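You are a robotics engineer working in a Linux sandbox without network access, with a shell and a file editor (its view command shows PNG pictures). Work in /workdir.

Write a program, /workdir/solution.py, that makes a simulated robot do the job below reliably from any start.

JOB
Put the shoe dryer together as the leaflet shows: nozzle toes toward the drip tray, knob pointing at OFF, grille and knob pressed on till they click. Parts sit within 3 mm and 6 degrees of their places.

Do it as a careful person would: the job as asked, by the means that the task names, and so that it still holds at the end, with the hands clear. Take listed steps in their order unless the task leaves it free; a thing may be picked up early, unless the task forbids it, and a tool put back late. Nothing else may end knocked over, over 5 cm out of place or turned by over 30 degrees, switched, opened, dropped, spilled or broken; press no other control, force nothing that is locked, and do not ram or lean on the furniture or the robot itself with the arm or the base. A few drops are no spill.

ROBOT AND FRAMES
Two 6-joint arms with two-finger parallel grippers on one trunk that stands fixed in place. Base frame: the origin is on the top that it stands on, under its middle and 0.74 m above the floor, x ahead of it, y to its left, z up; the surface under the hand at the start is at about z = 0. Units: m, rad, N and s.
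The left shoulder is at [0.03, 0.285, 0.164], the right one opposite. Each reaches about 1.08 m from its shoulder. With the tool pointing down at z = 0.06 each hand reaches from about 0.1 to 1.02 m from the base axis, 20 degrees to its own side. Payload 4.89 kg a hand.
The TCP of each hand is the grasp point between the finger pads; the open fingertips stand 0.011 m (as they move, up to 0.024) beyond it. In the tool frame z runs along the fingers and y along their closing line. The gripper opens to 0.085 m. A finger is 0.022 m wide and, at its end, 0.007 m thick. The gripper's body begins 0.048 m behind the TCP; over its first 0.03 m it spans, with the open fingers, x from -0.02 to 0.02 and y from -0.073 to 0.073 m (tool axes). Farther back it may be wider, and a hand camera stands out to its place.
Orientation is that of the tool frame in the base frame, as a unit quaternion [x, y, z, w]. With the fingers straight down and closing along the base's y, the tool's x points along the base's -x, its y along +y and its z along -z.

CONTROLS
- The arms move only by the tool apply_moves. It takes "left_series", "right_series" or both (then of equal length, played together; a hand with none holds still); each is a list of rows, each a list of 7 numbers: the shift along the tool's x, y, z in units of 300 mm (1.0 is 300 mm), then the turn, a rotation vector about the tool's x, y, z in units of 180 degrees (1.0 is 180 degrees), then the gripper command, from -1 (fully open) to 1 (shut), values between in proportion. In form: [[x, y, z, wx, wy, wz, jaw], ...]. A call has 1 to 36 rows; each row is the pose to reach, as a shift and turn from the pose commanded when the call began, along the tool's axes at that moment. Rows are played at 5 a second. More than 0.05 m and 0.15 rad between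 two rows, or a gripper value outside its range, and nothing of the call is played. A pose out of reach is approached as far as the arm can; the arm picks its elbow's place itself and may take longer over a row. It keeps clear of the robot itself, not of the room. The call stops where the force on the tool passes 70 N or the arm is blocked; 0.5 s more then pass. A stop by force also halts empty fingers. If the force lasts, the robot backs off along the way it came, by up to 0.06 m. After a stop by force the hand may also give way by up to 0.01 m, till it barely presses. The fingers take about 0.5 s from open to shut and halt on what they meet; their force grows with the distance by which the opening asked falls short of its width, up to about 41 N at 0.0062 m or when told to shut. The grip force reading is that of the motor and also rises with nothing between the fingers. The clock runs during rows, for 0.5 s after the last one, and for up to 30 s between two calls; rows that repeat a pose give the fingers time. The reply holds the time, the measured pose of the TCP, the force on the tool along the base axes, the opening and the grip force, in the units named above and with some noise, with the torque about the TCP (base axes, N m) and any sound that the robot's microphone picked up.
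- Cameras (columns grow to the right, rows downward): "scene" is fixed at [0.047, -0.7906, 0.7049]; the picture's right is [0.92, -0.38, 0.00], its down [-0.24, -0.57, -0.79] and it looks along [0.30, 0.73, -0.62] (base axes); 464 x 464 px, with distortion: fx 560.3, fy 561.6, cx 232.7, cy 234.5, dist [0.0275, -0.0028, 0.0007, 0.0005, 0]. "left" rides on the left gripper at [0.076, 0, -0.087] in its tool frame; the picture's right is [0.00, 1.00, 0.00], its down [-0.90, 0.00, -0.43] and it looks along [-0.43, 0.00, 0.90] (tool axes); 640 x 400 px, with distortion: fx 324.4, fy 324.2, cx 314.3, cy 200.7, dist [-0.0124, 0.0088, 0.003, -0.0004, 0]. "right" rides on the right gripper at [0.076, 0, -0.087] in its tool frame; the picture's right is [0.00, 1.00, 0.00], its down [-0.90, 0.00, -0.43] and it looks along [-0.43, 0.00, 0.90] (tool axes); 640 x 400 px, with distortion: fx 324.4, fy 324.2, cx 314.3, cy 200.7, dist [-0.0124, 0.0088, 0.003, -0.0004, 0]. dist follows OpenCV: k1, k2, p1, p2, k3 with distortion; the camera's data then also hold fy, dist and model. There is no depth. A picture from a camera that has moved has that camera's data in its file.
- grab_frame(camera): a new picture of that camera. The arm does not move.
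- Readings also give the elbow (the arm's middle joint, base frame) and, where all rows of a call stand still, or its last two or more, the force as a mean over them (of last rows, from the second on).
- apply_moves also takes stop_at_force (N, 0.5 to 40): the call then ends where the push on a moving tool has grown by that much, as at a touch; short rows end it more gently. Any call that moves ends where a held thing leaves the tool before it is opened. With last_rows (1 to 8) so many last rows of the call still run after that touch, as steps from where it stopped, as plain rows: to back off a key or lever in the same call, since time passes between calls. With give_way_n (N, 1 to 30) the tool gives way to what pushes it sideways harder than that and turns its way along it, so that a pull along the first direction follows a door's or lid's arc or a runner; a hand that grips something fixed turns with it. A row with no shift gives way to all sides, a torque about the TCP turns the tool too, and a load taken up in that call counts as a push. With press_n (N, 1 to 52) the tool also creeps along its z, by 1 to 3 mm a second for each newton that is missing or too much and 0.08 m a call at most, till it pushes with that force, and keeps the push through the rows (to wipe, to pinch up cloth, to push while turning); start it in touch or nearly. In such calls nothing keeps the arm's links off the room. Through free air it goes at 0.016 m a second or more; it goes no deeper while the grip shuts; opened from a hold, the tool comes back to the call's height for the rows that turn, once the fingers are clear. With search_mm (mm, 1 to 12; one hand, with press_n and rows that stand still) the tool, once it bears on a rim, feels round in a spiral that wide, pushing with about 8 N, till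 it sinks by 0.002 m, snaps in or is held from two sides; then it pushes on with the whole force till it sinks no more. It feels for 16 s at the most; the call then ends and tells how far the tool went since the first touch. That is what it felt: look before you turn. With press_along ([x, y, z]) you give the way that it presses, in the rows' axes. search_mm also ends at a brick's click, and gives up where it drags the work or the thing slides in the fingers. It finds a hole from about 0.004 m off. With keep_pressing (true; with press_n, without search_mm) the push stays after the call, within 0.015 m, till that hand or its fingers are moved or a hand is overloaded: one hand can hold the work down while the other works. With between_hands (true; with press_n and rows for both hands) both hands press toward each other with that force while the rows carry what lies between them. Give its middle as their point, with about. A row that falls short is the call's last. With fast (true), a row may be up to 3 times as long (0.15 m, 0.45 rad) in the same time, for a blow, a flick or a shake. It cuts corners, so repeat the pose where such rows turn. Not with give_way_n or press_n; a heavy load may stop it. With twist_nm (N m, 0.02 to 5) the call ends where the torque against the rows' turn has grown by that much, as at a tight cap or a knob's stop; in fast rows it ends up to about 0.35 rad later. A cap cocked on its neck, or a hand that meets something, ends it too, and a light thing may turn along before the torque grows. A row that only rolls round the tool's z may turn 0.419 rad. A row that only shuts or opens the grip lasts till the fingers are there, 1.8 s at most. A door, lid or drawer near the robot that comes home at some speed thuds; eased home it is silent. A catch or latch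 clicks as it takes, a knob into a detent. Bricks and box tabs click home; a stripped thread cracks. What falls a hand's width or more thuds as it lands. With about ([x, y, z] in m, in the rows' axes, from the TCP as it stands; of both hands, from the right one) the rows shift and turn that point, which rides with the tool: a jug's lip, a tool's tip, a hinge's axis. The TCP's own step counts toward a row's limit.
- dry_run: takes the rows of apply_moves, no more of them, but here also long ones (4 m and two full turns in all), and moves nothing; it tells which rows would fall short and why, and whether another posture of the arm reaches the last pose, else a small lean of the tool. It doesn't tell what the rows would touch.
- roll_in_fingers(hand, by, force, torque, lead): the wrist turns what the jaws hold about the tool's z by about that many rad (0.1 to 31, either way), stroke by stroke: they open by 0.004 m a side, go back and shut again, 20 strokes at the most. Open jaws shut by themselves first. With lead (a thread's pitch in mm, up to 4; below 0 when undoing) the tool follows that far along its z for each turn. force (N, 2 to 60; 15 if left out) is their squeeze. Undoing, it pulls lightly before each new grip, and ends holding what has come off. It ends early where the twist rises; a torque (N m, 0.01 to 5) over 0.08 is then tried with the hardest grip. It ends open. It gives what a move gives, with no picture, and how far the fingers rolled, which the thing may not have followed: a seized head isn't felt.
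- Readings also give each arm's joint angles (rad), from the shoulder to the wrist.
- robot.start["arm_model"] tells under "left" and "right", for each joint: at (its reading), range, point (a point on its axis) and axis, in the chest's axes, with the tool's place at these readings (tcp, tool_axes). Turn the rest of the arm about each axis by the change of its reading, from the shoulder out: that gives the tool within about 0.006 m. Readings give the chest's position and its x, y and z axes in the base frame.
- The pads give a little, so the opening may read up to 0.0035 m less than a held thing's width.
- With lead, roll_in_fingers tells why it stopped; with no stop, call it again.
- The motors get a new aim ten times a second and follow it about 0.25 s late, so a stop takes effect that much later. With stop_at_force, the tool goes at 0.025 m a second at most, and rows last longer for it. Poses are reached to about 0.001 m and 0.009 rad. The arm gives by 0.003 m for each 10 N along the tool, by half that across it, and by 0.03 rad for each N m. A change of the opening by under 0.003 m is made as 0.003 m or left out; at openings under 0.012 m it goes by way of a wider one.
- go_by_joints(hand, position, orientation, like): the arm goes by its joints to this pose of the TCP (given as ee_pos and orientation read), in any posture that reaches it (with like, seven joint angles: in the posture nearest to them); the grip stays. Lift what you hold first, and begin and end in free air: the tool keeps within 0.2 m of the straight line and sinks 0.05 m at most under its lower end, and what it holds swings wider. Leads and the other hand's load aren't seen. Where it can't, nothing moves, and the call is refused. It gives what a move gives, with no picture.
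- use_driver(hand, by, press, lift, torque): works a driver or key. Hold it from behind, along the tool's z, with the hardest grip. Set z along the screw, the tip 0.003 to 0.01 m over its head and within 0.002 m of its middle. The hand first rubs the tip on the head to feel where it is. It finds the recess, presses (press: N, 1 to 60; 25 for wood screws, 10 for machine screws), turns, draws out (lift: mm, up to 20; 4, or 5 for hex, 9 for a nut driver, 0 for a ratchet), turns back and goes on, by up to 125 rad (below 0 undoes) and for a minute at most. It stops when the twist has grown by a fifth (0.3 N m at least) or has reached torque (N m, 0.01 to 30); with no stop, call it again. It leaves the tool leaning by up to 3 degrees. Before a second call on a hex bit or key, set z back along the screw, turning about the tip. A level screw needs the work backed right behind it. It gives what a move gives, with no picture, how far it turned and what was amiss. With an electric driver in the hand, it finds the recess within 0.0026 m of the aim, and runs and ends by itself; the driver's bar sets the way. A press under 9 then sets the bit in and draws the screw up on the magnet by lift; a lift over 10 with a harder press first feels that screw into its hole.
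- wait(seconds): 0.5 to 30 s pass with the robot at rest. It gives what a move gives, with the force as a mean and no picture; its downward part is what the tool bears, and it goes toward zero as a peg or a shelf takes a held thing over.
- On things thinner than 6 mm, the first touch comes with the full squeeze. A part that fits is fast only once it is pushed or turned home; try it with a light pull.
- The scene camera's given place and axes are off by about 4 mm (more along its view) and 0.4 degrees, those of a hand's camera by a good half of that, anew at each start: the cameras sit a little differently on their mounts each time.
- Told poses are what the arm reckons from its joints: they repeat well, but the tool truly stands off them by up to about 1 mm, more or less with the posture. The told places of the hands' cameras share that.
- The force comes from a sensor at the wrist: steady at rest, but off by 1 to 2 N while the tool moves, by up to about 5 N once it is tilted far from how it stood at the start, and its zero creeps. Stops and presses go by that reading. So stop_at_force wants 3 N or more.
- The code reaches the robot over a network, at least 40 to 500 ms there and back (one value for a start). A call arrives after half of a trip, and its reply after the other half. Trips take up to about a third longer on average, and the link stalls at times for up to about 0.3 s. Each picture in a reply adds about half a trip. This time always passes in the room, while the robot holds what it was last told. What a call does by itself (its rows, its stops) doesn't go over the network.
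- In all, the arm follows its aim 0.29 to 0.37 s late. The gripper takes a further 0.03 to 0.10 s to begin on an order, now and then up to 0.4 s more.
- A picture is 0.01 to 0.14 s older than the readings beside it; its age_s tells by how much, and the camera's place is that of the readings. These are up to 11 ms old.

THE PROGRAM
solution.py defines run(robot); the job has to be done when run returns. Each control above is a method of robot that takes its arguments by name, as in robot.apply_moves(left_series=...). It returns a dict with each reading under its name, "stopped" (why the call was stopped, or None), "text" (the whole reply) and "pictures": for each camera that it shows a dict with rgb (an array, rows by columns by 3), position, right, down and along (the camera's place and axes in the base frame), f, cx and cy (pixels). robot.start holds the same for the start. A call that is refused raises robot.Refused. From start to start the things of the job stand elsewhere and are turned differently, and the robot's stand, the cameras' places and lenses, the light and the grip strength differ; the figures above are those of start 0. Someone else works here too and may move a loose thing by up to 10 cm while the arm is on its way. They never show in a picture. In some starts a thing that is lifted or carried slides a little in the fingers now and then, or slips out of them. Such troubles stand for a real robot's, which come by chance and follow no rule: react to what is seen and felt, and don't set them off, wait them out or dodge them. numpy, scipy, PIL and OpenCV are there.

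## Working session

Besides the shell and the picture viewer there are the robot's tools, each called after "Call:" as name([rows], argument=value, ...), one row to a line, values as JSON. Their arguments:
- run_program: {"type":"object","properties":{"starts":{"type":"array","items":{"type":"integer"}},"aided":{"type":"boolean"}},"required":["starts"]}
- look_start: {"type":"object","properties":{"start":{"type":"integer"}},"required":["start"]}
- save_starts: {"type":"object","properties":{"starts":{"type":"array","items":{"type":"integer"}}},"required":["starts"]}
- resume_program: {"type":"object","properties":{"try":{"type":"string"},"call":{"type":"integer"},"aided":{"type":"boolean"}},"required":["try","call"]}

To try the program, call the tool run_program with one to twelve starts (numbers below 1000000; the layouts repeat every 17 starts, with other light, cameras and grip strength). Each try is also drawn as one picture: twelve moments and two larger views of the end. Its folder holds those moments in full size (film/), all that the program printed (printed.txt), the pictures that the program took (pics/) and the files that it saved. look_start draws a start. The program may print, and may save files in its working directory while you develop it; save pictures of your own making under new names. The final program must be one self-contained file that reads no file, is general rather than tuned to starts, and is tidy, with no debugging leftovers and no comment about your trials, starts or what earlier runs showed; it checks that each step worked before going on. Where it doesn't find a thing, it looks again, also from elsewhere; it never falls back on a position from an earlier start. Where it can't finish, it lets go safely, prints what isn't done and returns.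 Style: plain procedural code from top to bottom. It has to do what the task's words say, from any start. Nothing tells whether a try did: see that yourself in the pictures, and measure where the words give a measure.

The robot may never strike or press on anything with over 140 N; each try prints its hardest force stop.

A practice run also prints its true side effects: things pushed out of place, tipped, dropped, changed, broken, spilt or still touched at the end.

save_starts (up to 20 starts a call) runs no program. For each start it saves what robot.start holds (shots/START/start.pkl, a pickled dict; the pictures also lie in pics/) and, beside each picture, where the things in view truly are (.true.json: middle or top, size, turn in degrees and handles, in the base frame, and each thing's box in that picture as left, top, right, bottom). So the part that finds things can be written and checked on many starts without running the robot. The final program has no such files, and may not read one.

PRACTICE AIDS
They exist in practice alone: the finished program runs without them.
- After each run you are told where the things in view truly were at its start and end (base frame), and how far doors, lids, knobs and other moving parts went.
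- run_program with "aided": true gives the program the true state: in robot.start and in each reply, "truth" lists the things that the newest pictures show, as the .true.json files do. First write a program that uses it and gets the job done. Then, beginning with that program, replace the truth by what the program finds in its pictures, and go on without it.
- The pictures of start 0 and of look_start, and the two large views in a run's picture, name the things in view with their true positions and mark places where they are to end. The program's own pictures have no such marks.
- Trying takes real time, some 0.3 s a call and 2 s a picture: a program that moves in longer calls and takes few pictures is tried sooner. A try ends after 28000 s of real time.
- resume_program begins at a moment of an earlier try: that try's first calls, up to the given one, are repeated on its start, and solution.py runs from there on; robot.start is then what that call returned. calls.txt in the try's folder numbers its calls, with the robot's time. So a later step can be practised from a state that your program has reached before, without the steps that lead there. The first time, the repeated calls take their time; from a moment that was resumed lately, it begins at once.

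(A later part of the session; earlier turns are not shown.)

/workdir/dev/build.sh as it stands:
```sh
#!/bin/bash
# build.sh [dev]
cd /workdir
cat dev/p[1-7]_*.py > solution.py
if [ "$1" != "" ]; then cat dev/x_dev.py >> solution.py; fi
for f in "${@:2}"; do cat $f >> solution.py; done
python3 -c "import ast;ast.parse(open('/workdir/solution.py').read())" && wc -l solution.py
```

```bash
cd /workdir; cat dev/p5_plan.py
```

```text
# ---------------------------------------------------------------- planning grips

# Rounded prisms (x, y, half x, half y, low, high, rounding) that wrap each kind of thing.
BULK = {
    "body": [(0, 0, 0.16, 0.06, 0, 0.06, 0.012), (0, -0.086, 0.148, 0.034, 0, 0.014, 0), (0.07, -0.01, 0.003, 0.003, 0, 0.07, 0.003)]
    + [(0, y, 0.148, 0.003, 0, 0.025, 0) for y in (-0.117, -0.063)] + [(x, -0.09, 0.008, 0.03, 0, 0.025, 0) for x in (0.14, -0.14)]
    + [(x, 0, 0.015, 0.023, 0, 0.08, 0.006) for x in (0.12, -0.12)],
    "leaflet": [(0, 0, 0.21, 0.097, 0, 0.012, 0), (0, 0.047, 0.21, 0.05, 0, 0.16, 0)],
    "filter": [(0, 0, 0.007, 0.035, 0, 0.054, 0)],
    "wheel": [(0, 0, 0.032, 0.032, 0, 0.014, 0.032), (0, 0, 0.008, 0.008, 0.01, 0.027, 0.008)],
    "knob": [(0, 0, 0.016, 0.016, 0, 0.021, 0.016)],
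    "grille": [(0, 0, 0.041, 0.041, 0, 0.01, 0.041), (0, 0, 0.009, 0.009, 0.006, 0.024, 0.009)],
    "tray": [(0, 0, 0.13, 0.0225, 0, 0.022, 0.003)],
    "tube": [(0, 0, 0.018, 0.026, 0, 0.095, 0.009)],
    "nozzle": [(0, -0.001, 0.02, 0.027, 0, 0.07, 0.009), (0, -0.024, 0.021, 0.03, 0.058, 0.099, 0.009)],
}
ACROSS, ALONG, ENDS = [(1, 0, 0), (-1, 0, 0)], [(0, 1, 0), (0, -1, 0)], [(0, 0, 1), (0, 0, -1)]
AROUND = [(np.cos(angle), np.sin(angle), 0) for angle in np.radians(np.arange(0, 360, 15))]

# Where the fingers can take a part: the point, the closing lines, the width there, how far the fingertips go
# past the point, how low in the part's frame they may go (if it sets a limit), and how well the grip serves to fit it.
PINCHES = {
    "filter": [((0, 0, 0.048), ACROSS, 0.014, 0.007, 0, 1), ((0, 0, 0.034), ALONG, 0.0695, 0.005, 0, 0),
               ((0, 0, 0.027), ENDS, 0.0535, 0.005, 0, 0)] + [((0, y, 0.04), ACROSS, 0.014, 0.006, 0, 0) for y in (0, 0.022, -0.022)],
    "wheel": [((0, 0, 0.022), AROUND, 0.016, 0.006, 0.015, 1), ((0, 0, 0.003), AROUND, 0.064, 0.008, 0, 0)],
    "knob": [((0, 0, 0.011), AROUND, 0.031, 0.007, 0, 1), ((0, 0, 0.009), AROUND, 0.031, 0.002, 0, 0)],
    "grille": [((0, 0, 0.019), AROUND, 0.018, 0.005, 0.012, 1), ((0, 0, 0.0075), AROUND, 0.082, 0.007, 0, 0)],
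    "tray": [((x, y, 0.018), [(0, way, 0)], 0.003, 0.0055, 0.005, float(x != 0))
             for x, way in ((0.05, -1), (-0.05, 1), (0, 1), (0, -1)) for y in (0.021, -0.021)]
    + [((x, 0, 0.012), ALONG, 0.045, 0.006, 0, 0) for x in (0.11, 0.05, 0, -0.05, -0.11)]
    + [((x, 0.015 * side, 0.01), ENDS, 0.021, 0.004, 0, 0) for x in (0.05, -0.05) for side in (1, -1)],
    "tube": [((0, 0, 0.062), ACROSS, 0.036, 0.012, 0, 1), ((0, 0, 0.062), ALONG, 0.052, 0.012, 0, 0.5)]
    + [((0, y, z), ACROSS, 0.036, depth, 0, 0) for z in (0.045, 0.018) for y, depth in ((0, 0.008), (0.012, 0.003), (-0.012, 0.003))]
    + [((0, 0, z), ALONG, 0.052, depth, 0, 0) for z in (0.045, 0.018) for depth in (0.008, 0.0)],
    "nozzle": [((0, -0.011, 0.064), ACROSS[:1], 0.041, 0.015, 0, 1), ((0, -0.011, 0.064), ACROSS[1:], 0.041, 0.015, 0, 0.1),
               ((0, -0.003, 0.042), ACROSS, 0.039, 0.006, 0, 0), ((0, 0, 0.014), ACROSS, 0.036, 0.004, 0, 0),
               ((0, 0, 0.02), ALONG, 0.052, 0.005, 0, 0), ((0, 0, 0.014), ALONG, 0.052, 0.0, 0, 0)],
}

# The greatest lean, in degrees, at which a part that is let go on the table falls upright.
LEANS = {"filter": 0, "wheel": 68, "knob": 45, "grille": 75, "tray": 60, "tube": 15, "nozzle": 20}
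TILTS = (0, 15, -15, 30, -30, 45, -45, 55, -55, 64, -64, 72, -72)
DRAG_OPENING = 0.012
RISE = 0.12
COLUMN = np.array([0, 0.012, 0.03, 0.055, 0.085, RISE])
CLUTTER = block(shift(), 1.0, 1.0, -0.1, 0.098)
HOME = {hand: np.array([-0.2 if hand == "right" else 0.0, -0.12, 1.62, 1.94, np.pi / 2, 0.0]) for hand in HANDS}
PARKS = np.array([(pan, lift, elbow, lift + elbow + 0.8, np.pi / 2, 0) for pan in (-0.7, 0, 0.3, 0.65, 1.0, 1.4)
                  for lift, elbow in ((-0.05, 1.2), (-0.4, 1.3), (0.3, 0.7))])


def blocks_of(thing, berth=0.002):
    blocks = [block(thing["pose"] @ shift(x, y), *size, berth) for x, y, *size in BULK[thing["kind"]]]
    if thing["kind"] == "leaflet":
        blocks.append(block(thing["pose"] @ LEAFLET_FACE, 0.21, 0.15, -0.008, 0, 0, berth + 0.003))
    return blocks


def things_but(*left_out):
    """The things that stand about, without the given ones and those in a hand."""
    return [thing for thing in state["things"] if not any(thing is one for one in (*left_out, *state["held"].values()))]


def obstacles(*left_out):
    return [piece for thing in things_but(*left_out) for piece in blocks_of(thing)] + state["unknown"]


def part_balls(kind, pose):
    """Balls (x, y, z, radius) that fill a part at this pose."""
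    balls = []
    for x, y, half_x, half_y, low, high, rounding in BULK[kind]:
        half = np.array([half_x, half_y, (high - low) / 2])
        radius = max(half.min(), 0.008)
        rows = [np.linspace(-1, 1, int(np.ceil(size / radius * 0.9))) * (size - radius) if size > radius * 1.12 else [0] for size in half]
        points = np.stack(np.meshgrid(*rows), -1).reshape(-1, 3) + [x, y, (low + high) / 2]
        points = points[block_distance(block(shift(x, y), half_x, half_y, -1, 1, rounding), points) < -0.5 * radius]
        balls.append(np.c_[carry(pose, points), np.full(len(points), 1.15 * radius)])
    return np.concatenate(balls)


def load_balls(hand):
    part = state["held"].get(hand)
    return part_balls(part["kind"], part["in hand"]) if part else None


def grips_on(part, tilts):
    """The grips that the part offers as it lies, each with the tool's pose in the part's frame."""
    pose, grips = part["pose"], []
    for point, lines, width, depth, lowest, merit in PINCHES[part["kind"]]:
        site, balls = carry(pose, point), hand_balls(min(width + 0.011, FULL_OPEN))
        balls = balls[balls[:, 3] > (0.012 if lowest else 0)]
        floors = [(UP, site[2] - 0.002)] + [(pose[:3, 2], point[2] - lowest)] * (lowest > 0)
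        for line in np.array(lines) @ pose[:3, :3].T:
            if abs(line[2]) > (0.3 if lines is AROUND else 0.72):
                continue
            frame = shift(*site)
            frame[:3, 2] = -pose[:3, 2] if is_upright(pose) else unit(line * line[2] - UP)
            frame[:3, :2] = np.c_[np.cross(line, frame[:3, 2]), line]
            for tilt in tilts:
                tool, reach = frame @ turn("y", tilt), depth
                for normal, height in floors:
                    x, y, z = normal @ tool[:3, :3]
                    reach = min(reach, (height - 0.011 * abs(x) - (width / 2 + 0.016) * abs(y)) / -z if z < -0.2 else -1)
                tool = tool @ shift(z=reach - tip_reach(width))
                if (reach > -0.005 and (model_distance(part["kind"], pose, carry(tool, balls[:, :3])) > balls[:, 3] - 0.002).all()
                        and (tilt == 0 or rises_freely(part["kind"], pose, tool, width))):
                    grips.append({"tool": inverse(pose) @ tool, "width": width, "tilt": tilt,
                                  "merit": merit * (tilt == 0 and is_upright(pose))})
    return grips


def above(tools, height):
    """Tool poses so far back along their way down, whose last stretch leans sideways as the fingers do."""
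    tools = np.array(tools)
    tools[..., :3, 3] += height * UP - np.clip(height, 0, 0.03) * tools[..., :3, 1] * tools[..., 2:3, 1]
    return tools


def way_down(tool, first, last, step):
    """The poses over a tool pose from one height, which is left out, to another."""
    return [above(tool, height) for height in np.linspace(first, last, int(abs(last - first) / step + 0.99) + 1)[1:]]


def rises_freely(kind, pose, tool, width):
    """Whether the hand, opened a little wider than this, can rise from the tool pose without catching the part."""
    balls = hand_balls(min(width + 0.012, FULL_OPEN))
    points = np.array([carry(above(tool, height), balls[:, :3]) for height in np.arange(0.015, 0.11, 0.012)])
    return (model_distance(kind, pose, points) > balls[:, 3] + 0.001).all()


def backing(kind, goal, grip):
    """How far the hand has to draw back along its fingers, after setting a part down, before it can rise."""
    pose, tool = landed(kind, goal), goal @ grip["tool"]
    return next((back for back in (0, 0.02, 0.035) if rises_freely(kind, pose, tool @ shift(z=-back), grip["width"])), 0.05)


def column_joints(hand, tools, heights=COLUMN):
    """Joint angles for each tool pose at each of the heights above it."""
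    lifted = np.stack([above(np.reshape(tools, (-1, 4, 4)), height) for height in heights], 1)
    return joints_for(hand, lifted).reshape(len(lifted), len(heights), 6)


def parks_for(hand):
    """The postures in which the arm can wait, with its balls in each."""
    parks = np.r_[HOME[hand][None], PARKS]
    parks = parks[clearance(hand, parks, obstacles() + [CLUTTER], FULL_OPEN) > 0.004]
    return [(joints, whole_arm(hand, joints)) for joints in parks]


def arm_gap(hand, joints, other_arm, loads=None):
    """For each row of joint angles, the gap that this arm and its load leave to the balls of the other arm."""
    tools, links = arm_shape(hand, joints)
    grip = hand_balls(FULL_OPEN)
    grip = grip[grip[:, 3] > 0.009]
    points = np.concatenate([links, grip[:, :3] @ np.swapaxes(tools[:, :3, :3], 1, 2) + tools[:, None, :3, 3]], 1)
    gaps = ball_distance(points, np.r_[LINK_RADII + 0.006, grip[:, 3] + 0.003], other_arm) - 0.021
    return gaps if loads is None else np.minimum(gaps, ball_distance(loads[..., :3], loads[0, :, 3], other_arm) - 0.008)


def column_room(hand, tools, opening, blocks, kind, poses):
    """For each tool pose, the room that is left on the way straight up from it, the other arm making way.

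    The hand lifts a part of the given kind from the pose that goes with that tool pose.
    """
    joints = column_joints(hand, tools)
    room = np.where(np.abs(np.diff(joints, axis=1)).max((1, 2)) < 0.5, 1.0, -1.0)
    for balked in state["balks"][hand]:
        room[np.abs((np.array(tools) - balked) * [1, 1, 1, 25]).max((1, 2)) < 0.5] = -1.0
    for level in range(len(COLUMN)):
        good = room > 0
        room[good] = np.minimum(room[good], clearance(hand, joints[good, level], blocks, opening))
    good = np.flatnonzero(room > 0)
    if len(good):
        rows, balls = joints[good][:, 1::2].reshape(-1, 6), part_balls(kind, np.eye(4))
        loads = np.array([np.c_[carry(poses[k], balls[:, :3]) + height * UP, balls[:, 3]] for k in good for height in COLUMN[1::2]])
        own = arm_shape(hand, rows)[1][:, SHOULDER_BALLS]
        own = np.concatenate([own, np.broadcast_to(LINK_RADII[SHOULDER_BALLS, None], own.shape[:2] + (1,))], 2)
        own = (ball_distance(loads[..., :3], balls[:, 3], own) - 0.008).reshape(-1, 3).min(1)
        gaps = [arm_gap(hand, rows, parked, loads).reshape(-1, 3).min(1) for _, parked in parks_for(OTHER[hand])]
        room[good] = np.min([room[good], own, np.max(gaps, 0) - 0.004], 0)
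    return room


def picks(hand, part, grips, blocks):
    """Those of the grips with which this hand can take the part, each with its opening and its score."""
    usable = []
    for width in {grip["width"] for grip in grips}:
        waiting = [grip for grip in grips if grip["width"] == width]
        for spare in (0.024, 0.011):
            if waiting:
                opening = min(width + spare, FULL_OPEN)
                cost = 0.45 * (width + 0.024 - opening)
                tools = [part["pose"] @ grip["tool"] for grip in waiting]
                room = column_room(hand, tools, opening, blocks, part["kind"], [part["pose"]] * len(tools))
                usable += [dict(grip, hand=hand, opening=opening, score=min(left, 0.012) - cost)
                           for grip, left in zip(waiting, room) if left > 0.001]
                waiting = [grip for grip, left in zip(waiting, room) if left <= 0.001]
    return usable


def turned_alike(kind, pose):
    """The poses in which a part sits as it does in the given one."""
    period = 360 if kind == "knob" else KINDS[kind][1] or 30
    return [pose @ turn("z", angle) for angle in range(0, 360, period)]


def awkwardness(hand, tools):
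    """A small cost for far reaches, reaches across and a twisted wrist."""
    joints = joints_for(hand, tools)
    return 0.001 * (np.abs(joints[:, 5]) + np.abs(joints[:, 0]) + 2 * np.abs(joints[:, 2] - 1.9))


def plan_fitting(part, seat):
    """The best way to take the part from above and bring it to its seat with the same grip, or None."""
    grips = [grip for grip in grips_on(part, [0]) if grip["merit"]]
    under = [state["body"]] + [thing for thing in state["things"] if thing.get("seat") is not None and thing["kind"] != "nozzle"
                               and np.linalg.norm(thing["pose"][:2, 3] - seat[:2, 3]) < 0.02]
    at_seat = np.linalg.norm(part["pose"][:2, 3] - seat[:2, 3]) < 0.006 and part["pose"][2, 3] > 0.008
    plans = []
    for hand in HANDS:
        usable = picks(hand, part, grips, obstacles(part, *under * int(at_seat)))
        options = [dict(grip, goal=goal) for grip in usable for goal in turned_alike(part["kind"], seat)
                   if part["kind"] != "tray" or (inverse(seat) @ goal @ grip["tool"])[1, 3] < 0]
        for width in {option["width"] for option in options}:
            group = [option for option in options if option["width"] == width]
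            ends = np.array([option["goal"] @ option["tool"] for option in group])
            _, first, same = np.unique(np.round(ends.reshape(-1, 16), 1) + 0, axis=0, return_index=True, return_inverse=True)
            room = column_room(hand, ends[first], width + 0.012, obstacles(part, *under), part["kind"],
                               [group[k]["goal"] for k in first])[same.ravel()]
            costs = awkwardness(hand, ends) + awkwardness(hand, [part["pose"] @ option["tool"] for option in group])
            plans += [dict(option, score=option["score"] + min(left, 0.015) + 0.012 * option["merit"] - cost)
                      for option, left, cost in zip(group, room, costs) if left > 0.001]
    return max(plans, key=lambda plan: plan["score"], default=None)


def free_spots(part):
    """Places on the table with room around them, the best first, each with its distance from the nearest thing."""
    grid = np.mgrid[0.12:state["far wall"] - 0.1:0.03, 0.08 - state["right edge"]:state["left wall"] - 0.1:0.03]
    spots = np.c_[grid.reshape(2, -1).T, np.zeros(grid[0].size)]
    room = np.min([block_distance(piece, spots + [0, 0, z]) for piece in FIXTURES + obstacles(part) for z in (0.005, 0.06)], 0)
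    size = np.linalg.norm(MODELS[part["kind"]]["half"][:2])
    from_arms = np.linalg.norm(np.abs(spots[:, :2]) - ARM_ROOT[:2], axis=1)
    scores = np.minimum(room, size + 0.05) + 0.3 * np.minimum(from_arms, 0.32) - 0.06 * np.linalg.norm(spots - middle(part), axis=1)
    chosen = []
    for k in np.argsort(-scores):
        if room[k] > min(size, 0.04) + 0.008 and all(np.linalg.norm(spots[k] - spot) > 0.05 for spot in chosen):
            chosen.append(spots[k])
    return chosen[:14]


def new_rests(part, grip, ups):
    """The rests, about the origin, into which the part can be turned with this grip."""
    kind, rests = part["kind"], []
    aside = unit(np.cross(grip["tool"][:3, 1], UP))
    for up in ups:
        if not KINDS[kind][1]:
            up = (*aside[:2] * np.hypot(*up[:2]), up[2])
        for same in [up, (-up[0], -up[1], up[2])] if KINDS[kind][1] < 360 and abs(up[2]) < 1 else [up]:
            rest = resting(kind, same)
            tool = rest @ grip["tool"]
            if abs(tool[2, 1]) < 0.1 and tool[2, 2] < -0.25:
                rests.append(rest)
    return rests


def stand_ups(part, grip):
    """The rests in which this grip can leave the part upright, or leaning so that it falls upright.

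    A tray that is held by its wall is never left leaning: it could stay hooked on the finger inside it.
    """
    back = -unit(grip["tool"][:2, 2])
    leans = [np.radians(lean) for lean in (0, 8, 15, 20, 30, 45, 60, 68, 75) if lean <= LEANS[part["kind"]]]
    if part["pose"][2, 2] > 0.5 or abs(grip["tool"][2, 1]) > 0.1 or grip["width"] < 0.005:
        leans = leans[:1]
    return [rest for lean in leans for rest in new_rests(part, grip, [(*back * np.sin(lean), np.cos(lean))])]


def landed(kind, pose):
    """Where a part comes to rest that is let go on the table at this pose."""
    if pose[2, 2] < np.cos(np.radians(LEANS[kind] + 1)):
        return pose
    corners = carry(pose, MODELS[kind]["corners"])
    pivot = shift(*corners[corners[:, 2] < corners[:, 2].min() + 0.0005].mean(0))
    fall = nudged(np.eye(4), np.r_[0, 0, 0, Rotation.align_vectors([UP], [pose[:3, 2]])[0].as_rotvec()])
    pose = pivot @ fall @ inverse(pivot) @ pose
    return shift(z=-pose[2, 3]) @ pose


def gaps_around(part, poses):
    """The gaps that the part would leave at the poses (columns) to the table's edges and to each obstacle (rows)."""
    balls = part_balls(part["kind"], np.eye(4))
    points = np.array([carry(pose, balls[:, :3]) for pose in poses])
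    x, y = points[..., 0], points[..., 1]
    gaps = [x + 0.04, state["far wall"] - x, state["left wall"] - y, state["right edge"] + y]
    return (np.array(gaps + [block_distance(piece, points) for piece in FIXTURES + obstacles(part)]) - balls[:, 3]).min(2)


def plan_setting_down(part, options, helps):
    """A free spot for the part, by one of the options (grips, each with a rest), such that helps() accepts its pose there."""
    blocks = obstacles(part)
    for spot in free_spots(part) if options else ():
        plans = []
        for option in options:
            goals = np.array([shift(*spot) @ turn("z", yaw) @ option["rest"] for yaw in range(0, 360, 30)])
            gaps = gaps_around(part, goals).min(0)
            goals, gaps = goals[gaps > 0.008], gaps[gaps > 0.008]
            if len(goals):
                tools, opening = goals @ option["tool"], min(option["width"] + 0.016, FULL_OPEN)
                room = np.min([column_room(option["hand"], tools @ shift(z=-back), opening, blocks, part["kind"], goals)
                               for back in {0, backing(part["kind"], option["rest"], option)}], 0)
                plans += [dict(option, goal=goal, score=option["score"] + min(left, 0.012) + 0.3 * min(gap, 0.03) - cost)
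                          for goal, left, gap, cost in zip(goals, room, gaps, awkwardness(option["hand"], tools)) if left > 0.001]
        tried = []
        for plan in sorted(plans, key=lambda plan: -plan["score"]):
            pose = landed(part["kind"], plan["goal"])
            shape = pose[:3, :3] if KINDS[part["kind"]][1] else pose[:3, 2]
            if len(tried) < 4 and all(np.abs(shape - other).max() > 0.7 for other in tried):
                if helps(pose):
                    return plan
                tried.append(shape)
    return None


def plan_move(part, ups, helps):
    """A way to take the part and set it down in one of these rests (if none, upright), such that helps() accepts its new pose."""
    grips, options = grips_on(part, TILTS), []
    for hand in HANDS:
        found = []
        for grip in picks(hand, part, grips, obstacles(part)):
            off_centre = np.linalg.norm((grip["tool"][:3, 3] - MODELS[part["kind"]]["middle"])[:2])
            for rest in new_rests(part, grip, ups) if ups else stand_ups(part, grip):
                slant = max(np.arccos(np.clip(-(pose @ grip["tool"])[2, 2], -1, 1)) for pose in (part["pose"], rest))
                lean = 0 if ups else np.degrees(np.arccos(min(rest[2, 2], 1))) / (LEANS[part["kind"]] + 1)
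                cost = (0.012 * slant ** 3 + 0.012 * lean ** 2 + 0.03 * off_centre + 0.1 * grip["width"]
                        + 0.02 * abs((part["pose"] @ grip["tool"])[2, 1]))
                found.append(dict(grip, rest=rest, score=grip["score"] - cost))
        distinct = {}
        for k, option in enumerate(sorted(found, key=lambda option: -option["score"])):
            distinct.setdefault(k if KINDS[part["kind"]][1] else tuple((option["rest"] @ option["tool"])[2].round(2)), option)
        options += list(distinct.values())[:8]
    return plan_setting_down(part, options, helps)


def with_pose(part, pose, question):
    """The answer to the question, asked as if the part stood at this pose."""
    now, part["pose"] = part["pose"], pose
    try:
        return question()
    finally:
        part["pose"] = now


def fingertips_on(part):
    """Tool poses in which the nearly shut fingers bear on top of the part, the upright ones first."""
    kind, pose = part["kind"], part["pose"]
    column = part_balls(kind, pose)[:, :3].mean(0) + np.arange(0, 0.08, 0.001)[:, None] * UP
    top = column[np.argmax(model_distance(kind, pose, column) > 0)]
    tools = [shift(*top) @ turn("z", yaw) @ DOWN @ turn("y", tilt) @ shift(z=-tip_reach(DRAG_OPENING) - 0.0002 * abs(tilt))
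             for tilt in (0, 20, -20, 40, -40) for yaw in range(0, 360, 30)]
    balls = hand_balls(DRAG_OPENING)
    balls = balls[balls[:, 3] > 0.012]
    return np.array([tool for tool in tools if (model_distance(kind, pose, carry(tool, balls[:, :3])) > balls[:, 3]).all()])


def plan_drag(part):
    """A way to draw a part that lies in a tight place along the table, under the fingertips, to where it can be gripped."""
    kind, pose, ways = part["kind"], part["pose"], []
    lengths = np.arange(0, 0.161, 0.01)
    for direction in np.array(AROUND):
        gaps = gaps_around(part, [shift(*length * direction) @ pose for length in lengths])
        free = np.cumprod((gaps > np.minimum(gaps[:, :1], 0.003) - 0.001).all(0))
        ways += [(min(gaps[:, k].min(), 0.035) - 0.12 * lengths[k], lengths[k] * direction) for k in range(3, free.sum(), 3)]
    tools, blocks, plans = fingertips_on(part), obstacles(part), []
    for _, way in sorted(ways, key=lambda way: -way[0])[:24] if len(tools) else ():
        options = []
        for hand in HANDS:
            room = [column_room(hand, step @ tools, DRAG_OPENING, blocks, kind, [step @ pose] * len(tools))
                    for step in (shift(*share * way) for share in (0, 0.33, 0.67, 1))]
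            options += [{"hand": hand, "tool": inverse(pose) @ tool, "way": way, "score": min(left, 0.012) - 0.03 * tool[2, 2]}
                        for tool, left in zip(tools, np.min(room, 0)) if left > 0.001]
        if options:
            plans.append(max(options, key=lambda option: option["score"]))
            moved = dict(part, pose=shift(*way) @ pose)
            if any(len(picks(hand, moved, grips_on(moved, TILTS[:5]), blocks)) > 1 for hand in HANDS):
                return plans[-1]
    return plans[0] if plans else None


def plan_help(part, seat):
    """A part, and a move or a drag for it, after which the given part is easier to fit; or None."""
    def stand_up():
        return plan_move(part, (), lambda pose: with_pose(part, pose, lambda: plan_fitting(part, seat)))

    plan, ups = stand_up(), KINDS[part["kind"]][2][1:]
    if not stands_on_table(part["pose"]):
        for up in ups:
            plan = plan or plan_move(part, [up], lambda pose: with_pose(part, pose, stand_up))
        plan = plan or plan_move(part, ups, lambda pose: np.linalg.norm(pose[:2, 3] - part["pose"][:2, 3]) > 0.1)
        if not plan and carry(part["pose"], MODELS[part["kind"]]["corners"])[:, 2].min() < 0.006:
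            plan = plan_drag(part)
    if plan:
        return part, plan
    loose = [thing for thing in things_but(part) if thing["kind"] in PINCHES and thing.get("seat") is None]
    gaps = [min(block_distance(piece, middle(part)) for piece in blocks_of(thing)) for thing in loose]
    for k in np.argsort(gaps)[:3]:
        near = loose[k]
        plan = gaps[k] < 0.14 and plan_move(near, (), lambda pose: np.linalg.norm(pose[:2, 3] - middle(part)[:2]) > 0.17)
        if plan:
            return near, plan
    plan = stands_on_table(part["pose"]) and plan_drag(part)
    return (part, plan) if plan else None
```

```bash
cd /workdir; bash dev/build.sh; tail -n 16 solution.py; md5sum solution.py
```

```text
2370 solution.py
        park(hand)


def run(robot):
    state.clear()
    state.update({"robot": robot, "reading": robot.start, "jaw": {hand: -1.0 for hand in HANDS}, "mount": {}, "told mount": {},
                  "calibrated": set(), "table tint": {}, "things": [], "held": {}, "lost": [], "doubt": False, "parked": set(),
                  "balks": {hand: [] for hand in HANDS}, "unknown": [FAR_HALF], **FIRST_LIMITS})
    for stage in (explore, assemble, leave):
        try:
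            if stage is not assemble or "body" in state:
                stage()
        except Exception as trouble:
            print(f"{stage.__name__} was broken off: {trouble}")
    undone = [seat[0] for number, seat in enumerate(SEATS) if not part_in(number) or part_in(number).get("askew")]
    print("Not done: " + ", ".join(undone) if undone else "The shoe dryer is put together.")
2c2397086d8d6f14552a10f9b9a3e720  solution.py
```

Call:
run_program(starts=[111,112,113,114,115,116,117,118,119,120,121,122], aided=false)

```text
start 111: the program ran to its end; ended at 970 s after 515 calls; force stops 0; side effects: none; picture: runs/035_start111/film.png
truly, at the start (base frame, m): dryer body middle [0.25, 0.051, 0.04], turned -92.0 degrees; fan wheel middle [-0.025, -0.131, 0.014], turned 0.0 degrees; charcoal filter middle [0.025, 0.202, 0.027], turned 76.0 degrees; drip tray middle [0.184, 0.375, 0.011], turned -90.0 degrees; air tube middle [0.269, 0.552, 0.048], turned 146.0 degrees; air tube middle [0.312, 0.299, 0.048], turned -156.0 degrees; air tube middle [0.448, 0.334, 0.048], turned -101.0 degrees; air tube middle [0.436, 0.419, 0.048], turned 144.0 degrees; shoe nozzle middle [0.287, -0.189, 0.049], turned 37.0 degrees; shoe nozzle middle [0.434, -0.303, 0.049], turned 40.0 degrees; fan grille middle [0.199, -0.317, 0.012], turned -31.0 degrees; timer knob middle [0.293, -0.308, 0.01], turned -41.0 degrees; dryer leaflet middle [0.509, 0.046, 0.133], turned -104.0 degrees
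truly, at the end (base frame, m): dryer body middle [0.25, 0.051, 0.04], turned -92.0 degrees; fan wheel middle [0.28, 0.05, 0.036], turned -138.0 degrees; charcoal filter middle [0.282, 0.12, 0.049], turned -92.0 degrees; drip tray middle [0.191, 0.053, 0.025], turned 88.0 degrees; air tube middle [0.283, 0.17, 0.183], turned 88.0 degrees; air tube middle [0.276, -0.07, 0.183], turned -91.0 degrees; air tube middle [0.283, 0.17, 0.108], turned -92.0 degrees; air tube middle [0.276, -0.07, 0.108], turned 89.0 degrees; shoe nozzle middle [0.262, -0.07, 0.259], turned -91.0 degrees; shoe nozzle middle [0.269, 0.17, 0.259], turned -92.0 degrees; fan grille middle [0.28, 0.05, 0.066], turned -1.0 degrees; timer knob middle [0.268, -0.02, 0.07], turned -91.0 degrees; dryer leaflet middle [0.509, 0.046, 0.133], turned -104.0 degrees
the wheel is not in the fingers
the grille is not in the fingers
the right arm was stopped on its way: stopped in row 11 (right hand): the held thing left the tool; the commanded pose is now the measured one
the nozzle is not in the fingers
The shoe dryer is put together.

start 112: the program ran to its end; ended at 812 s after 381 calls; force stops 0; side effects: none; picture: runs/035_start112/film.png
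truly, at the start (base frame, m): dryer body middle [0.31, -0.045, 0.04], turned -93.0 degrees; fan wheel middle [0.136, -0.205, 0.014], turned -94.0 degrees; charcoal filter middle [0.473, 0.161, 0.027], turned -19.0 degrees; drip tray middle [0.131, 0.266, 0.011], turned 1.0 degrees; air tube middle [0.457, 0.035, 0.048], turned -138.0 degrees; air tube middle [0.13, -0.049, 0.048], turned 166.0 degrees; air tube middle [0.161, 0.115, 0.048], turned -26.0 degrees; air tube middle [0.379, 0.356, 0.048], turned -54.0 degrees; shoe nozzle middle [0.416, -0.287, 0.049], turned -140.0 degrees; shoe nozzle middle [0.339, -0.414, 0.049], turned -40.0 degrees; fan grille middle [0.199, -0.34, 0.012], turned 33.0 degrees; timer knob middle [0.403, -0.511, 0.01], turned -134.0 degrees; dryer leaflet middle [0.617, -0.075, 0.133], turned -89.0 degrees
truly, at the end (base frame, m): dryer body middle [0.31, -0.045, 0.04], turned -93.0 degrees; fan wheel middle [0.34, -0.047, 0.036], turned -64.0 degrees; charcoal filter middle [0.343, 0.024, 0.049], turned -93.0 degrees; drip tray middle [0.251, -0.042, 0.025], turned -93.0 degrees; air tube middle [0.346, 0.073, 0.108], turned -93.0 degrees; air tube middle [0.346, 0.073, 0.183], turned -93.0 degrees; air tube middle [0.334, -0.166, 0.108], turned -93.0 degrees; air tube middle [0.334, -0.167, 0.183], turned -93.0 degrees; shoe nozzle middle [0.32, -0.166, 0.259], turned -93.0 degrees; shoe nozzle middle [0.332, 0.074, 0.259], turned -94.0 degrees; fan grille middle [0.34, -0.047, 0.066], turned 60.0 degrees; timer knob middle [0.326, -0.116, 0.07], turned -93.0 degrees
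the knob is not in the fingers
The shoe dryer is put together.

start 113: the program ran to its end; ended at 769 s after 385 calls; force stops 0; side effects: none; picture: runs/035_start113/film.png
truly, at the start (base frame, m): dryer body middle [0.282, -0.067, 0.04], turned 90.0 degrees; fan wheel middle [0.165, -0.506, 0.014], turned -42.0 degrees; drip tray middle [0.233, 0.263, 0.011], turned -90.0 degrees; air tube middle [0.442, 0.341, 0.048], turned 157.0 degrees; air tube middle [0.137, 0.12, 0.048], turned -57.0 degrees; air tube middle [0.442, -0.014, 0.048], turned -5.0 degrees; air tube middle [0.382, 0.249, 0.048], turned -35.0 degrees; shoe nozzle middle [0.368, -0.284, 0.049], turned -66.0 degrees; shoe nozzle middle [0.489, -0.332, 0.049], turned -172.0 degrees; fan grille middle [0.18, -0.355, 0.012], turned -11.0 degrees; timer knob middle [0.277, -0.382, 0.01], turned 30.0 degrees; dryer leaflet middle [0.616, -0.036, 0.133], turned -91.0 degrees
truly, at the end (base frame, m): dryer body middle [0.282, -0.066, 0.04], turned 90.0 degrees; fan wheel middle [0.252, -0.066, 0.036], turned 19.0 degrees; charcoal filter middle [0.252, -0.136, 0.049], turned -90.0 degrees; drip tray middle [0.342, -0.067, 0.025], turned -90.0 degrees; air tube middle [0.252, -0.186, 0.183], turned 90.0 degrees; air tube middle [0.252, -0.186, 0.108], turned -90.0 degrees; air tube middle [0.253, 0.054, 0.108], turned -90.0 degrees; air tube middle [0.253, 0.054, 0.183], turned -90.0 degrees; shoe nozzle middle [0.266, -0.187, 0.259], turned 89.0 degrees; shoe nozzle middle [0.267, 0.054, 0.259], turned 90.0 degrees; fan grille middle [0.252, -0.066, 0.066], turned -14.0 degrees; timer knob middle [0.262, 0.004, 0.07], turned 90.0 degrees
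no way to the grille
The shoe dryer is put together.

start 114: the program ran to its end; ended at 762 s after 436 calls; force stops 0; side effects: none; picture: runs/035_start114/film.png
truly, at the start (base frame, m): dryer body middle [0.272, 0.085, 0.04], turned -89.0 degrees; fan wheel middle [0.082, -0.091, 0.014], turned -163.0 degrees; charcoal filter middle [0.144, 0.242, 0.007], turned 75.0 degrees; drip tray middle [0.216, 0.401, 0.011], turned -95.0 degrees; air tube middle [0.056, 0.182, 0.048], turned 88.0 degrees; air tube middle [0.413, 0.095, 0.048], turned -74.0 degrees; air tube middle [0.405, 0.334, 0.048], turned 29.0 degrees; shoe nozzle middle [0.209, -0.143, 0.049], turned -87.0 degrees; shoe nozzle middle [0.319, -0.292, 0.049], turned 135.0 degrees; fan grille middle [0.15, -0.282, 0.012], turned 139.0 degrees; timer knob middle [0.414, -0.31, 0.01], turned -62.0 degrees; dryer leaflet middle [0.565, 0.114, 0.133], turned -91.0 degrees
truly, at the end (base frame, m): dryer body middle [0.272, 0.085, 0.04], turned -89.0 degrees; fan wheel middle [0.302, 0.085, 0.036], turned 103.0 degrees; charcoal filter middle [0.3, 0.155, 0.049], turned -88.0 degrees; drip tray middle [0.212, 0.083, 0.025], turned 91.0 degrees; air tube middle [0.299, 0.206, 0.183], turned 91.0 degrees; air tube middle [0.305, -0.035, 0.183], turned 91.0 degrees; air tube middle [0.305, -0.035, 0.108], turned -89.0 degrees; air tube middle [0.299, 0.205, 0.108], turned 92.0 degrees; shoe nozzle middle [0.285, 0.205, 0.259], turned -89.0 degrees; shoe nozzle middle [0.291, -0.035, 0.259], turned -89.0 degrees; fan grille middle [0.302, 0.085, 0.066], turned 168.0 degrees; timer knob middle [0.293, 0.015, 0.07], turned -89.0 degrees; dryer leaflet middle [0.565,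 0.114, 0.133], turned -91.0 degrees
The shoe dryer is put together.

start 115: the program ran to its end; ended at 745 s after 394 calls; force stops 0; side effects: none; picture: runs/035_start115/film.png
truly, at the start (base frame, m): dryer body middle [0.303, 0.053, 0.04], turned -90.0 degrees; charcoal filter middle [0.49, 0.371, 0.027], turned 102.0 degrees; drip tray middle [0.238, 0.417, 0.011], turned -100.0 degrees; air tube middle [0.438, 0.03, 0.048], turned -170.0 degrees; air tube middle [0.355, 0.309, 0.048], turned -111.0 degrees; air tube middle [0.445, 0.289, 0.048], turned 100.0 degrees; air tube middle [0.449, 0.501, 0.048], turned 138.0 degrees; shoe nozzle middle [0.426, -0.198, 0.049], turned 50.0 degrees; shoe nozzle middle [0.389, -0.386, 0.049], turned 88.0 degrees; timer knob middle [0.248, -0.389, 0.01], turned -110.0 degrees; dryer leaflet middle [0.589, 0.016, 0.133], turned -91.0 degrees
truly, at the end (base frame, m): dryer body middle [0.303, 0.053, 0.04], turned -90.0 degrees; fan wheel middle [0.333, 0.053, 0.036], turned 59.0 degrees; charcoal filter middle [0.333, 0.123, 0.049], turned 90.0 degrees; drip tray middle [0.244, 0.053, 0.025], turned 90.0 degrees; air tube middle [0.333, -0.067, 0.183], turned -90.0 degrees; air tube middle [0.333, 0.173, 0.108], turned -90.0 degrees; air tube middle [0.333, -0.067, 0.108], turned 90.0 degrees; air tube middle [0.332, 0.173, 0.183], turned 90.0 degrees; shoe nozzle middle [0.318, 0.173, 0.259], turned -90.0 degrees; shoe nozzle middle [0.318, -0.067, 0.259], turned -90.0 degrees; fan grille middle [0.333, 0.053, 0.066], turned -54.0 degrees; timer knob middle [0.323, -0.017, 0.07], turned -89.0 degrees; dryer leaflet middle [0.589, 0.016, 0.133], turned -91.0 degrees
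the knob is not in the fingers
the grille is not in the fingers
The shoe dryer is put together.

start 116: the program ran to its end; ended at 837 s after 386 calls; force stops 0; side effects: none; picture: runs/035_start116/film.png
truly, at the start (base frame, m): dryer body middle [0.32, -0.059, 0.04], turned -88.0 degrees; fan wheel middle [0.137, -0.127, 0.014], turned -87.0 degrees; drip tray middle [0.197, 0.286, 0.011], turned -98.0 degrees; air tube middle [0.143, 0.106, 0.048], turned 78.0 degrees; air tube middle [0.448, 0.183, 0.048], turned 113.0 degrees; air tube middle [0.296, 0.366, 0.048], turned 42.0 degrees; air tube middle [0.465, 0.022, 0.048], turned 58.0 degrees; shoe nozzle middle [0.379, -0.283, 0.049], turned 163.0 degrees; shoe nozzle middle [0.471, -0.394, 0.049], turned 50.0 degrees; fan grille middle [0.195, -0.364, 0.012], turned -99.0 degrees; timer knob middle [0.26, -0.456, 0.01], turned -64.0 degrees; dryer leaflet middle [0.617, -0.037, 0.133], turned -88.0 degrees
truly, at the end (base frame, m): dryer body middle [0.32, -0.059, 0.04], turned -88.0 degrees; fan wheel middle [0.35, -0.058, 0.036], turned -61.0 degrees; charcoal filter middle [0.348, 0.012, 0.049], turned 91.0 degrees; drip tray middle [0.261, -0.06, 0.025], turned -89.0 degrees; air tube middle [0.353, -0.179, 0.183], turned 92.0 degrees; air tube middle [0.347, 0.062, 0.108], turned 92.0 degrees; air tube middle [0.347, 0.062, 0.183], turned -88.0 degrees; air tube middle [0.353, -0.178, 0.108], turned 92.0 degrees; shoe nozzle middle [0.332, 0.061, 0.259], turned -89.0 degrees; shoe nozzle middle [0.339, -0.18, 0.259], turned -88.0 degrees; fan grille middle [0.35, -0.058, 0.066], turned 61.0 degrees; timer knob middle [0.342, -0.128, 0.07], turned -89.0 degrees
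no way to the grille
no way to the grille
The shoe dryer is put together.

start 117: the program ran to its end; ended at 727 s after 370 calls; force stops 0; side effects: none; picture: runs/035_start117/film.png
truly, at the start (base frame, m): dryer body middle [0.301, -0.016, 0.04], turned -91.0 degrees; fan wheel middle [0.147, -0.198, 0.014], turned 17.0 degrees; charcoal filter middle [0.399, 0.199, 0.027], turned 17.0 degrees; drip tray middle [0.189, 0.334, 0.011], turned 99.0 degrees; air tube middle [0.469, -0.038, 0.048], turned -82.0 degrees; air tube middle [0.363, 0.302, 0.048], turned 60.0 degrees; air tube middle [0.477, 0.077, 0.048], turned -24.0 degrees; air tube middle [0.322, 0.407, 0.048], turned -97.0 degrees; shoe nozzle middle [0.49, -0.257, 0.049], turned -180.0 degrees; shoe nozzle middle [0.37, -0.335, 0.049], turned -81.0 degrees; fan grille middle [0.147, -0.305, 0.012], turned 17.0 degrees; timer knob middle [0.311, -0.41, 0.01], turned 50.0 degrees; dryer leaflet middle [0.618, 0.023, 0.133], turned -89.0 degrees
truly, at the end (base frame, m): dryer body middle [0.301, -0.016, 0.04], turned -91.0 degrees; fan wheel middle [0.332, -0.016, 0.036], turned 50.0 degrees; charcoal filter middle [0.333, 0.053, 0.049], turned 89.0 degrees; drip tray middle [0.242, -0.014, 0.025], turned -91.0 degrees; air tube middle [0.329, -0.136, 0.108], turned -92.0 degrees; air tube middle [0.329, -0.137, 0.183], turned 88.0 degrees; air tube middle [0.334, 0.103, 0.108], turned -91.0 degrees; air tube middle [0.334, 0.103, 0.183], turned -91.0 degrees; shoe nozzle middle [0.314, -0.136, 0.259], turned -92.0 degrees; shoe nozzle middle [0.32, 0.103, 0.259], turned -91.0 degrees; fan grille middle [0.331, -0.017, 0.066], turned 140.0 degrees; timer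 knob middle [0.32, -0.086, 0.07], turned -91.0 degrees; dryer leaflet middle [0.618, 0.023, 0.133], turned -89.0 degrees
no way to the grille
the tray has swung in the fingers
The shoe dryer is put together.

start 118: the program ran to its end; ended at 914 s after 415 calls; force stops 0; side effects: none; picture: runs/035_start118/film.png
truly, at the start (base frame, m): dryer body middle [0.387, 0.062, 0.04], turned -89.0 degrees; fan wheel middle [0.16, -0.035, 0.014], turned 122.0 degrees; charcoal filter middle [0.204, 0.162, 0.027], turned 95.0 degrees; drip tray middle [0.245, 0.421, 0.011], turned -100.0 degrees; air tube middle [0.349, 0.373, 0.048], turned 138.0 degrees; air tube middle [0.031, 0.158, 0.048], turned 163.0 degrees; air tube middle [0.437, 0.49, 0.048], turned 23.0 degrees; air tube middle [0.327, 0.466, 0.048], turned 10.0 degrees; shoe nozzle middle [0.364, -0.165, 0.049], turned 110.0 degrees; shoe nozzle middle [0.516, -0.209, 0.049], turned 14.0 degrees; fan grille middle [0.112, -0.177, 0.012], turned 18.0 degrees; timer knob middle [0.253, -0.338, 0.01], turned -164.0 degrees; dryer leaflet middle [0.61, 0.075, 0.133], turned -91.0 degrees
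truly, at the end (base frame, m): dryer body middle [0.387, 0.062, 0.04], turned -89.0 degrees; fan wheel middle [0.417, 0.063, 0.036], turned 98.0 degrees; charcoal filter middle [0.417, 0.132, 0.049], turned 91.0 degrees; drip tray middle [0.329, 0.062, 0.025], turned 91.0 degrees; air tube middle [0.42, -0.057, 0.108], turned 91.0 degrees; air tube middle [0.416, 0.183, 0.183], turned -89.0 degrees; air tube middle [0.416, 0.183, 0.108], turned -89.0 degrees; air tube middle [0.42, -0.057, 0.183], turned -89.0 degrees; shoe nozzle middle [0.406, -0.057, 0.259], turned -89.0 degrees; shoe nozzle middle [0.402, 0.183, 0.259], turned -89.0 degrees; fan grille middle [0.417, 0.063, 0.066], turned 49.0 degrees; timer knob middle [0.408, -0.007, 0.07], turned -88.0 degrees; dryer leaflet middle [0.61, 0.075, 0.133], turned -91.0 degrees
the fingers met something on their way down to the tray
The shoe dryer is put together.

start 119: the program ran to its end; ended at 929 s after 452 calls; force stops 0; side effects: none; picture: runs/035_start119/film.png
truly, at the start (base frame, m): dryer body middle [0.316, -0.023, 0.04], turned -87.0 degrees; fan wheel middle [0.053, -0.206, 0.014], turned 81.0 degrees; charcoal filter middle [0.459, 0.239, 0.027], turned 162.0 degrees; drip tray middle [0.409, 0.37, 0.011], turned 1.0 degrees; air tube middle [0.07, 0.117, 0.048], turned -124.0 degrees; air tube middle [0.353, 0.224, 0.048], turned -170.0 degrees; air tube middle [0.47, -0.117, 0.048], turned 15.0 degrees; air tube middle [0.164, 0.084, 0.048], turned -147.0 degrees; shoe nozzle middle [0.47, -0.211, 0.049], turned 27.0 degrees; shoe nozzle middle [0.414, -0.324, 0.049], turned -156.0 degrees; fan grille middle [0.205, -0.334, 0.012], turned -172.0 degrees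; timer knob middle [0.441, -0.432, 0.01], turned -141.0 degrees; dryer leaflet middle [0.617, -0.047, 0.133], turned -90.0 degrees
truly, at the end (base frame, m): dryer body middle [0.316, -0.023, 0.04], turned -87.0 degrees; fan wheel middle [0.346, -0.022, 0.036], turned 101.0 degrees; charcoal filter middle [0.343, 0.048, 0.049], turned 93.0 degrees; drip tray middle [0.257, -0.025, 0.025], turned 93.0 degrees; air tube middle [0.341, 0.098, 0.183], turned -87.0 degrees; air tube middle [0.352, -0.141, 0.183], turned -87.0 degrees; air tube middle [0.351, -0.141, 0.108], turned -87.0 degrees; air tube middle [0.341, 0.098, 0.108], turned 93.0 degrees; shoe nozzle middle [0.337, -0.142, 0.259], turned -87.0 degrees; shoe nozzle middle [0.326, 0.098, 0.259], turned -87.0 degrees; fan grille middle [0.346, -0.021, 0.066], turned -138.0 degrees; timer knob middle [0.339, -0.092, 0.07], turned -87.0 degrees
the left arm was stopped on its way: stopped in row 5 (left hand): the held thing left the tool; the commanded pose is now the measured one
the wheel is not in the fingers
the left arm was stopped on its way: stopped in row 4 (left hand): the held thing left the tool; the commanded pose is now the measured one
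the grille is not in the fingers
The shoe dryer is put together.

start 120: the program ran to its end; ended at 937 s after 434 calls; force stops 0; side effects: none; picture: runs/035_start120/film.png
truly, at the start (base frame, m): dryer body middle [0.283, 0.043, 0.04], turned -88.0 degrees; fan wheel middle [0.097, -0.133, 0.014], turned 9.0 degrees; charcoal filter middle [0.177, 0.339, 0.027], turned 3.0 degrees; drip tray middle [0.29, 0.404, 0.011], turned -68.0 degrees; air tube middle [0.459, 0.058, 0.048], turned -26.0 degrees; air tube middle [0.455, 0.24, 0.048], turned -24.0 degrees; air tube middle [0.479, -0.102, 0.048], turned 149.0 degrees; air tube middle [0.452, 0.397, 0.048], turned -168.0 degrees; shoe nozzle middle [0.397, -0.197, 0.049], turned 136.0 degrees; shoe nozzle middle [0.36, -0.345, 0.049], turned -37.0 degrees; fan grille middle [0.127, -0.254, 0.012], turned -125.0 degrees; timer knob middle [0.2, -0.381, 0.01], turned -4.0 degrees; dryer leaflet middle [0.617, 0.053, 0.133], turned -90.0 degrees
truly, at the end (base frame, m): dryer body middle [0.283, 0.043, 0.04], turned -88.0 degrees; fan wheel middle [0.313, 0.044, 0.036], turned 14.0 degrees; charcoal filter middle [0.311, 0.114, 0.049], turned -88.0 degrees; drip tray middle [0.224, 0.041, 0.025], turned -88.0 degrees; air tube middle [0.31, 0.163, 0.108], turned -88.0 degrees; air tube middle [0.316, -0.076, 0.183], turned -88.0 degrees; air tube middle [0.316, -0.076, 0.108], turned 92.0 degrees; air tube middle [0.31, 0.164, 0.183], turned 92.0 degrees; shoe nozzle middle [0.302, -0.076, 0.259], turned -89.0 degrees; shoe nozzle middle [0.296, 0.163, 0.259], turned -88.0 degrees; fan grille middle [0.313, 0.044, 0.066], turned -88.0 degrees; timer knob middle [0.305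, -0.027, 0.07], turned -87.0 degrees; dryer leaflet middle [0.617, 0.053, 0.133], turned -90.0 degrees
the right arm was stopped on its way: stopped in row 9 (right hand): the held thing left the tool; the commanded pose is now the measured one
the nozzle is not in the fingers
the nozzle is not in the fingers
The shoe dryer is put together.

start 121: the program ran to its end; ended at 803 s after 414 calls; force stops 0; side effects: none; picture: runs/035_start121/film.png
truly, at the start (base frame, m): dryer body middle [0.304, -0.052, 0.04], turned -91.0 degrees; fan wheel middle [0.483, -0.354, 0.014], turned -7.0 degrees; charcoal filter middle [0.536, 0.232, 0.027], turned -128.0 degrees; drip tray middle [0.259, 0.277, 0.011], turned -77.0 degrees; air tube middle [0.354, 0.402, 0.048], turned -94.0 degrees; air tube middle [0.366, 0.327, 0.048], turned 113.0 degrees; air tube middle [0.15, 0.322, 0.048], turned 80.0 degrees; air tube middle [0.544, 0.306, 0.048], turned 0.0 degrees; shoe nozzle middle [0.328, -0.332, 0.049], turned 133.0 degrees; shoe nozzle middle [0.357, -0.48, 0.049], turned 84.0 degrees; fan grille middle [0.116, -0.293, 0.012], turned 92.0 degrees; timer knob middle [0.208, -0.419, 0.01], turned 8.0 degrees; dryer leaflet middle [0.564, -0.061, 0.133], turned -91.0 degrees
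truly, at the end (base frame, m): dryer body middle [0.304, -0.052, 0.04], turned -91.0 degrees; fan wheel middle [0.334, -0.052, 0.036], turned 52.0 degrees; charcoal filter middle [0.336, 0.018, 0.049], turned -91.0 degrees; drip tray middle [0.246, -0.05, 0.025], turned -91.0 degrees; air tube middle [0.332, -0.172, 0.183], turned -92.0 degrees; air tube middle [0.332, -0.172, 0.108], turned -91.0 degrees; shoe nozzle middle [0.323, 0.068, 0.259], turned -91.0 degrees; shoe nozzle middle [0.317, -0.172, 0.259], turned -91.0 degrees; fan grille middle [0.334, -0.052, 0.066], turned 152.0 degrees; timer knob middle [0.323, -0.122, 0.07], turned -92.0 degrees
the grille has swung in the fingers
The shoe dryer is put together.

start 122: the program ran to its end; ended at 818 s after 386 calls; force stops 0; side effects: none; picture: runs/035_start122/film.png
truly, at the start (base frame, m): dryer body middle [0.283, -0.074, 0.04], turned -95.0 degrees; charcoal filter middle [0.432, 0.142, 0.027], turned 175.0 degrees; drip tray middle [0.107, 0.201, 0.011], turned -101.0 degrees; air tube middle [0.492, 0.274, 0.048], turned -7.0 degrees; air tube middle [0.44, 0.01, 0.048], turned -159.0 degrees; air tube middle [0.373, 0.295, 0.048], turned -148.0 degrees; air tube middle [0.387, 0.221, 0.048], turned -86.0 degrees; shoe nozzle middle [0.448, -0.259, 0.049], turned -42.0 degrees; shoe nozzle middle [0.401, -0.438, 0.049], turned 0.0 degrees; fan grille middle [0.273, -0.361, 0.012], turned 62.0 degrees; timer knob middle [0.177, -0.371, 0.01], turned -44.0 degrees; dryer leaflet middle [0.617, -0.047, 0.133], turned -90.0 degrees
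truly, at the end (base frame, m): dryer body middle [0.283, -0.074, 0.04], turned -95.0 degrees; fan wheel middle [0.314, -0.077, 0.036], turned -137.0 degrees; charcoal filter middle [0.319, -0.008, 0.049], turned -95.0 degrees; drip tray middle [0.224, -0.069, 0.025], turned 85.0 degrees; air tube middle [0.324, 0.042, 0.108], turned -95.0 degrees; air tube middle [0.302, -0.196, 0.108], turned 85.0 degrees; air tube middle [0.302, -0.196, 0.183], turned 85.0 degrees; air tube middle [0.323, 0.042, 0.183], turned -96.0 degrees; shoe nozzle middle [0.309, 0.044, 0.259], turned -96.0 degrees; shoe nozzle middle [0.288, -0.195, 0.259], turned -95.0 degrees; fan grille middle [0.313, -0.077, 0.066], turned 86.0 degrees; timer knob middle [0.297, -0.146, 0.07], turned -95.0 degrees
the wheel is not in the fingers
The shoe dryer is put together.
```

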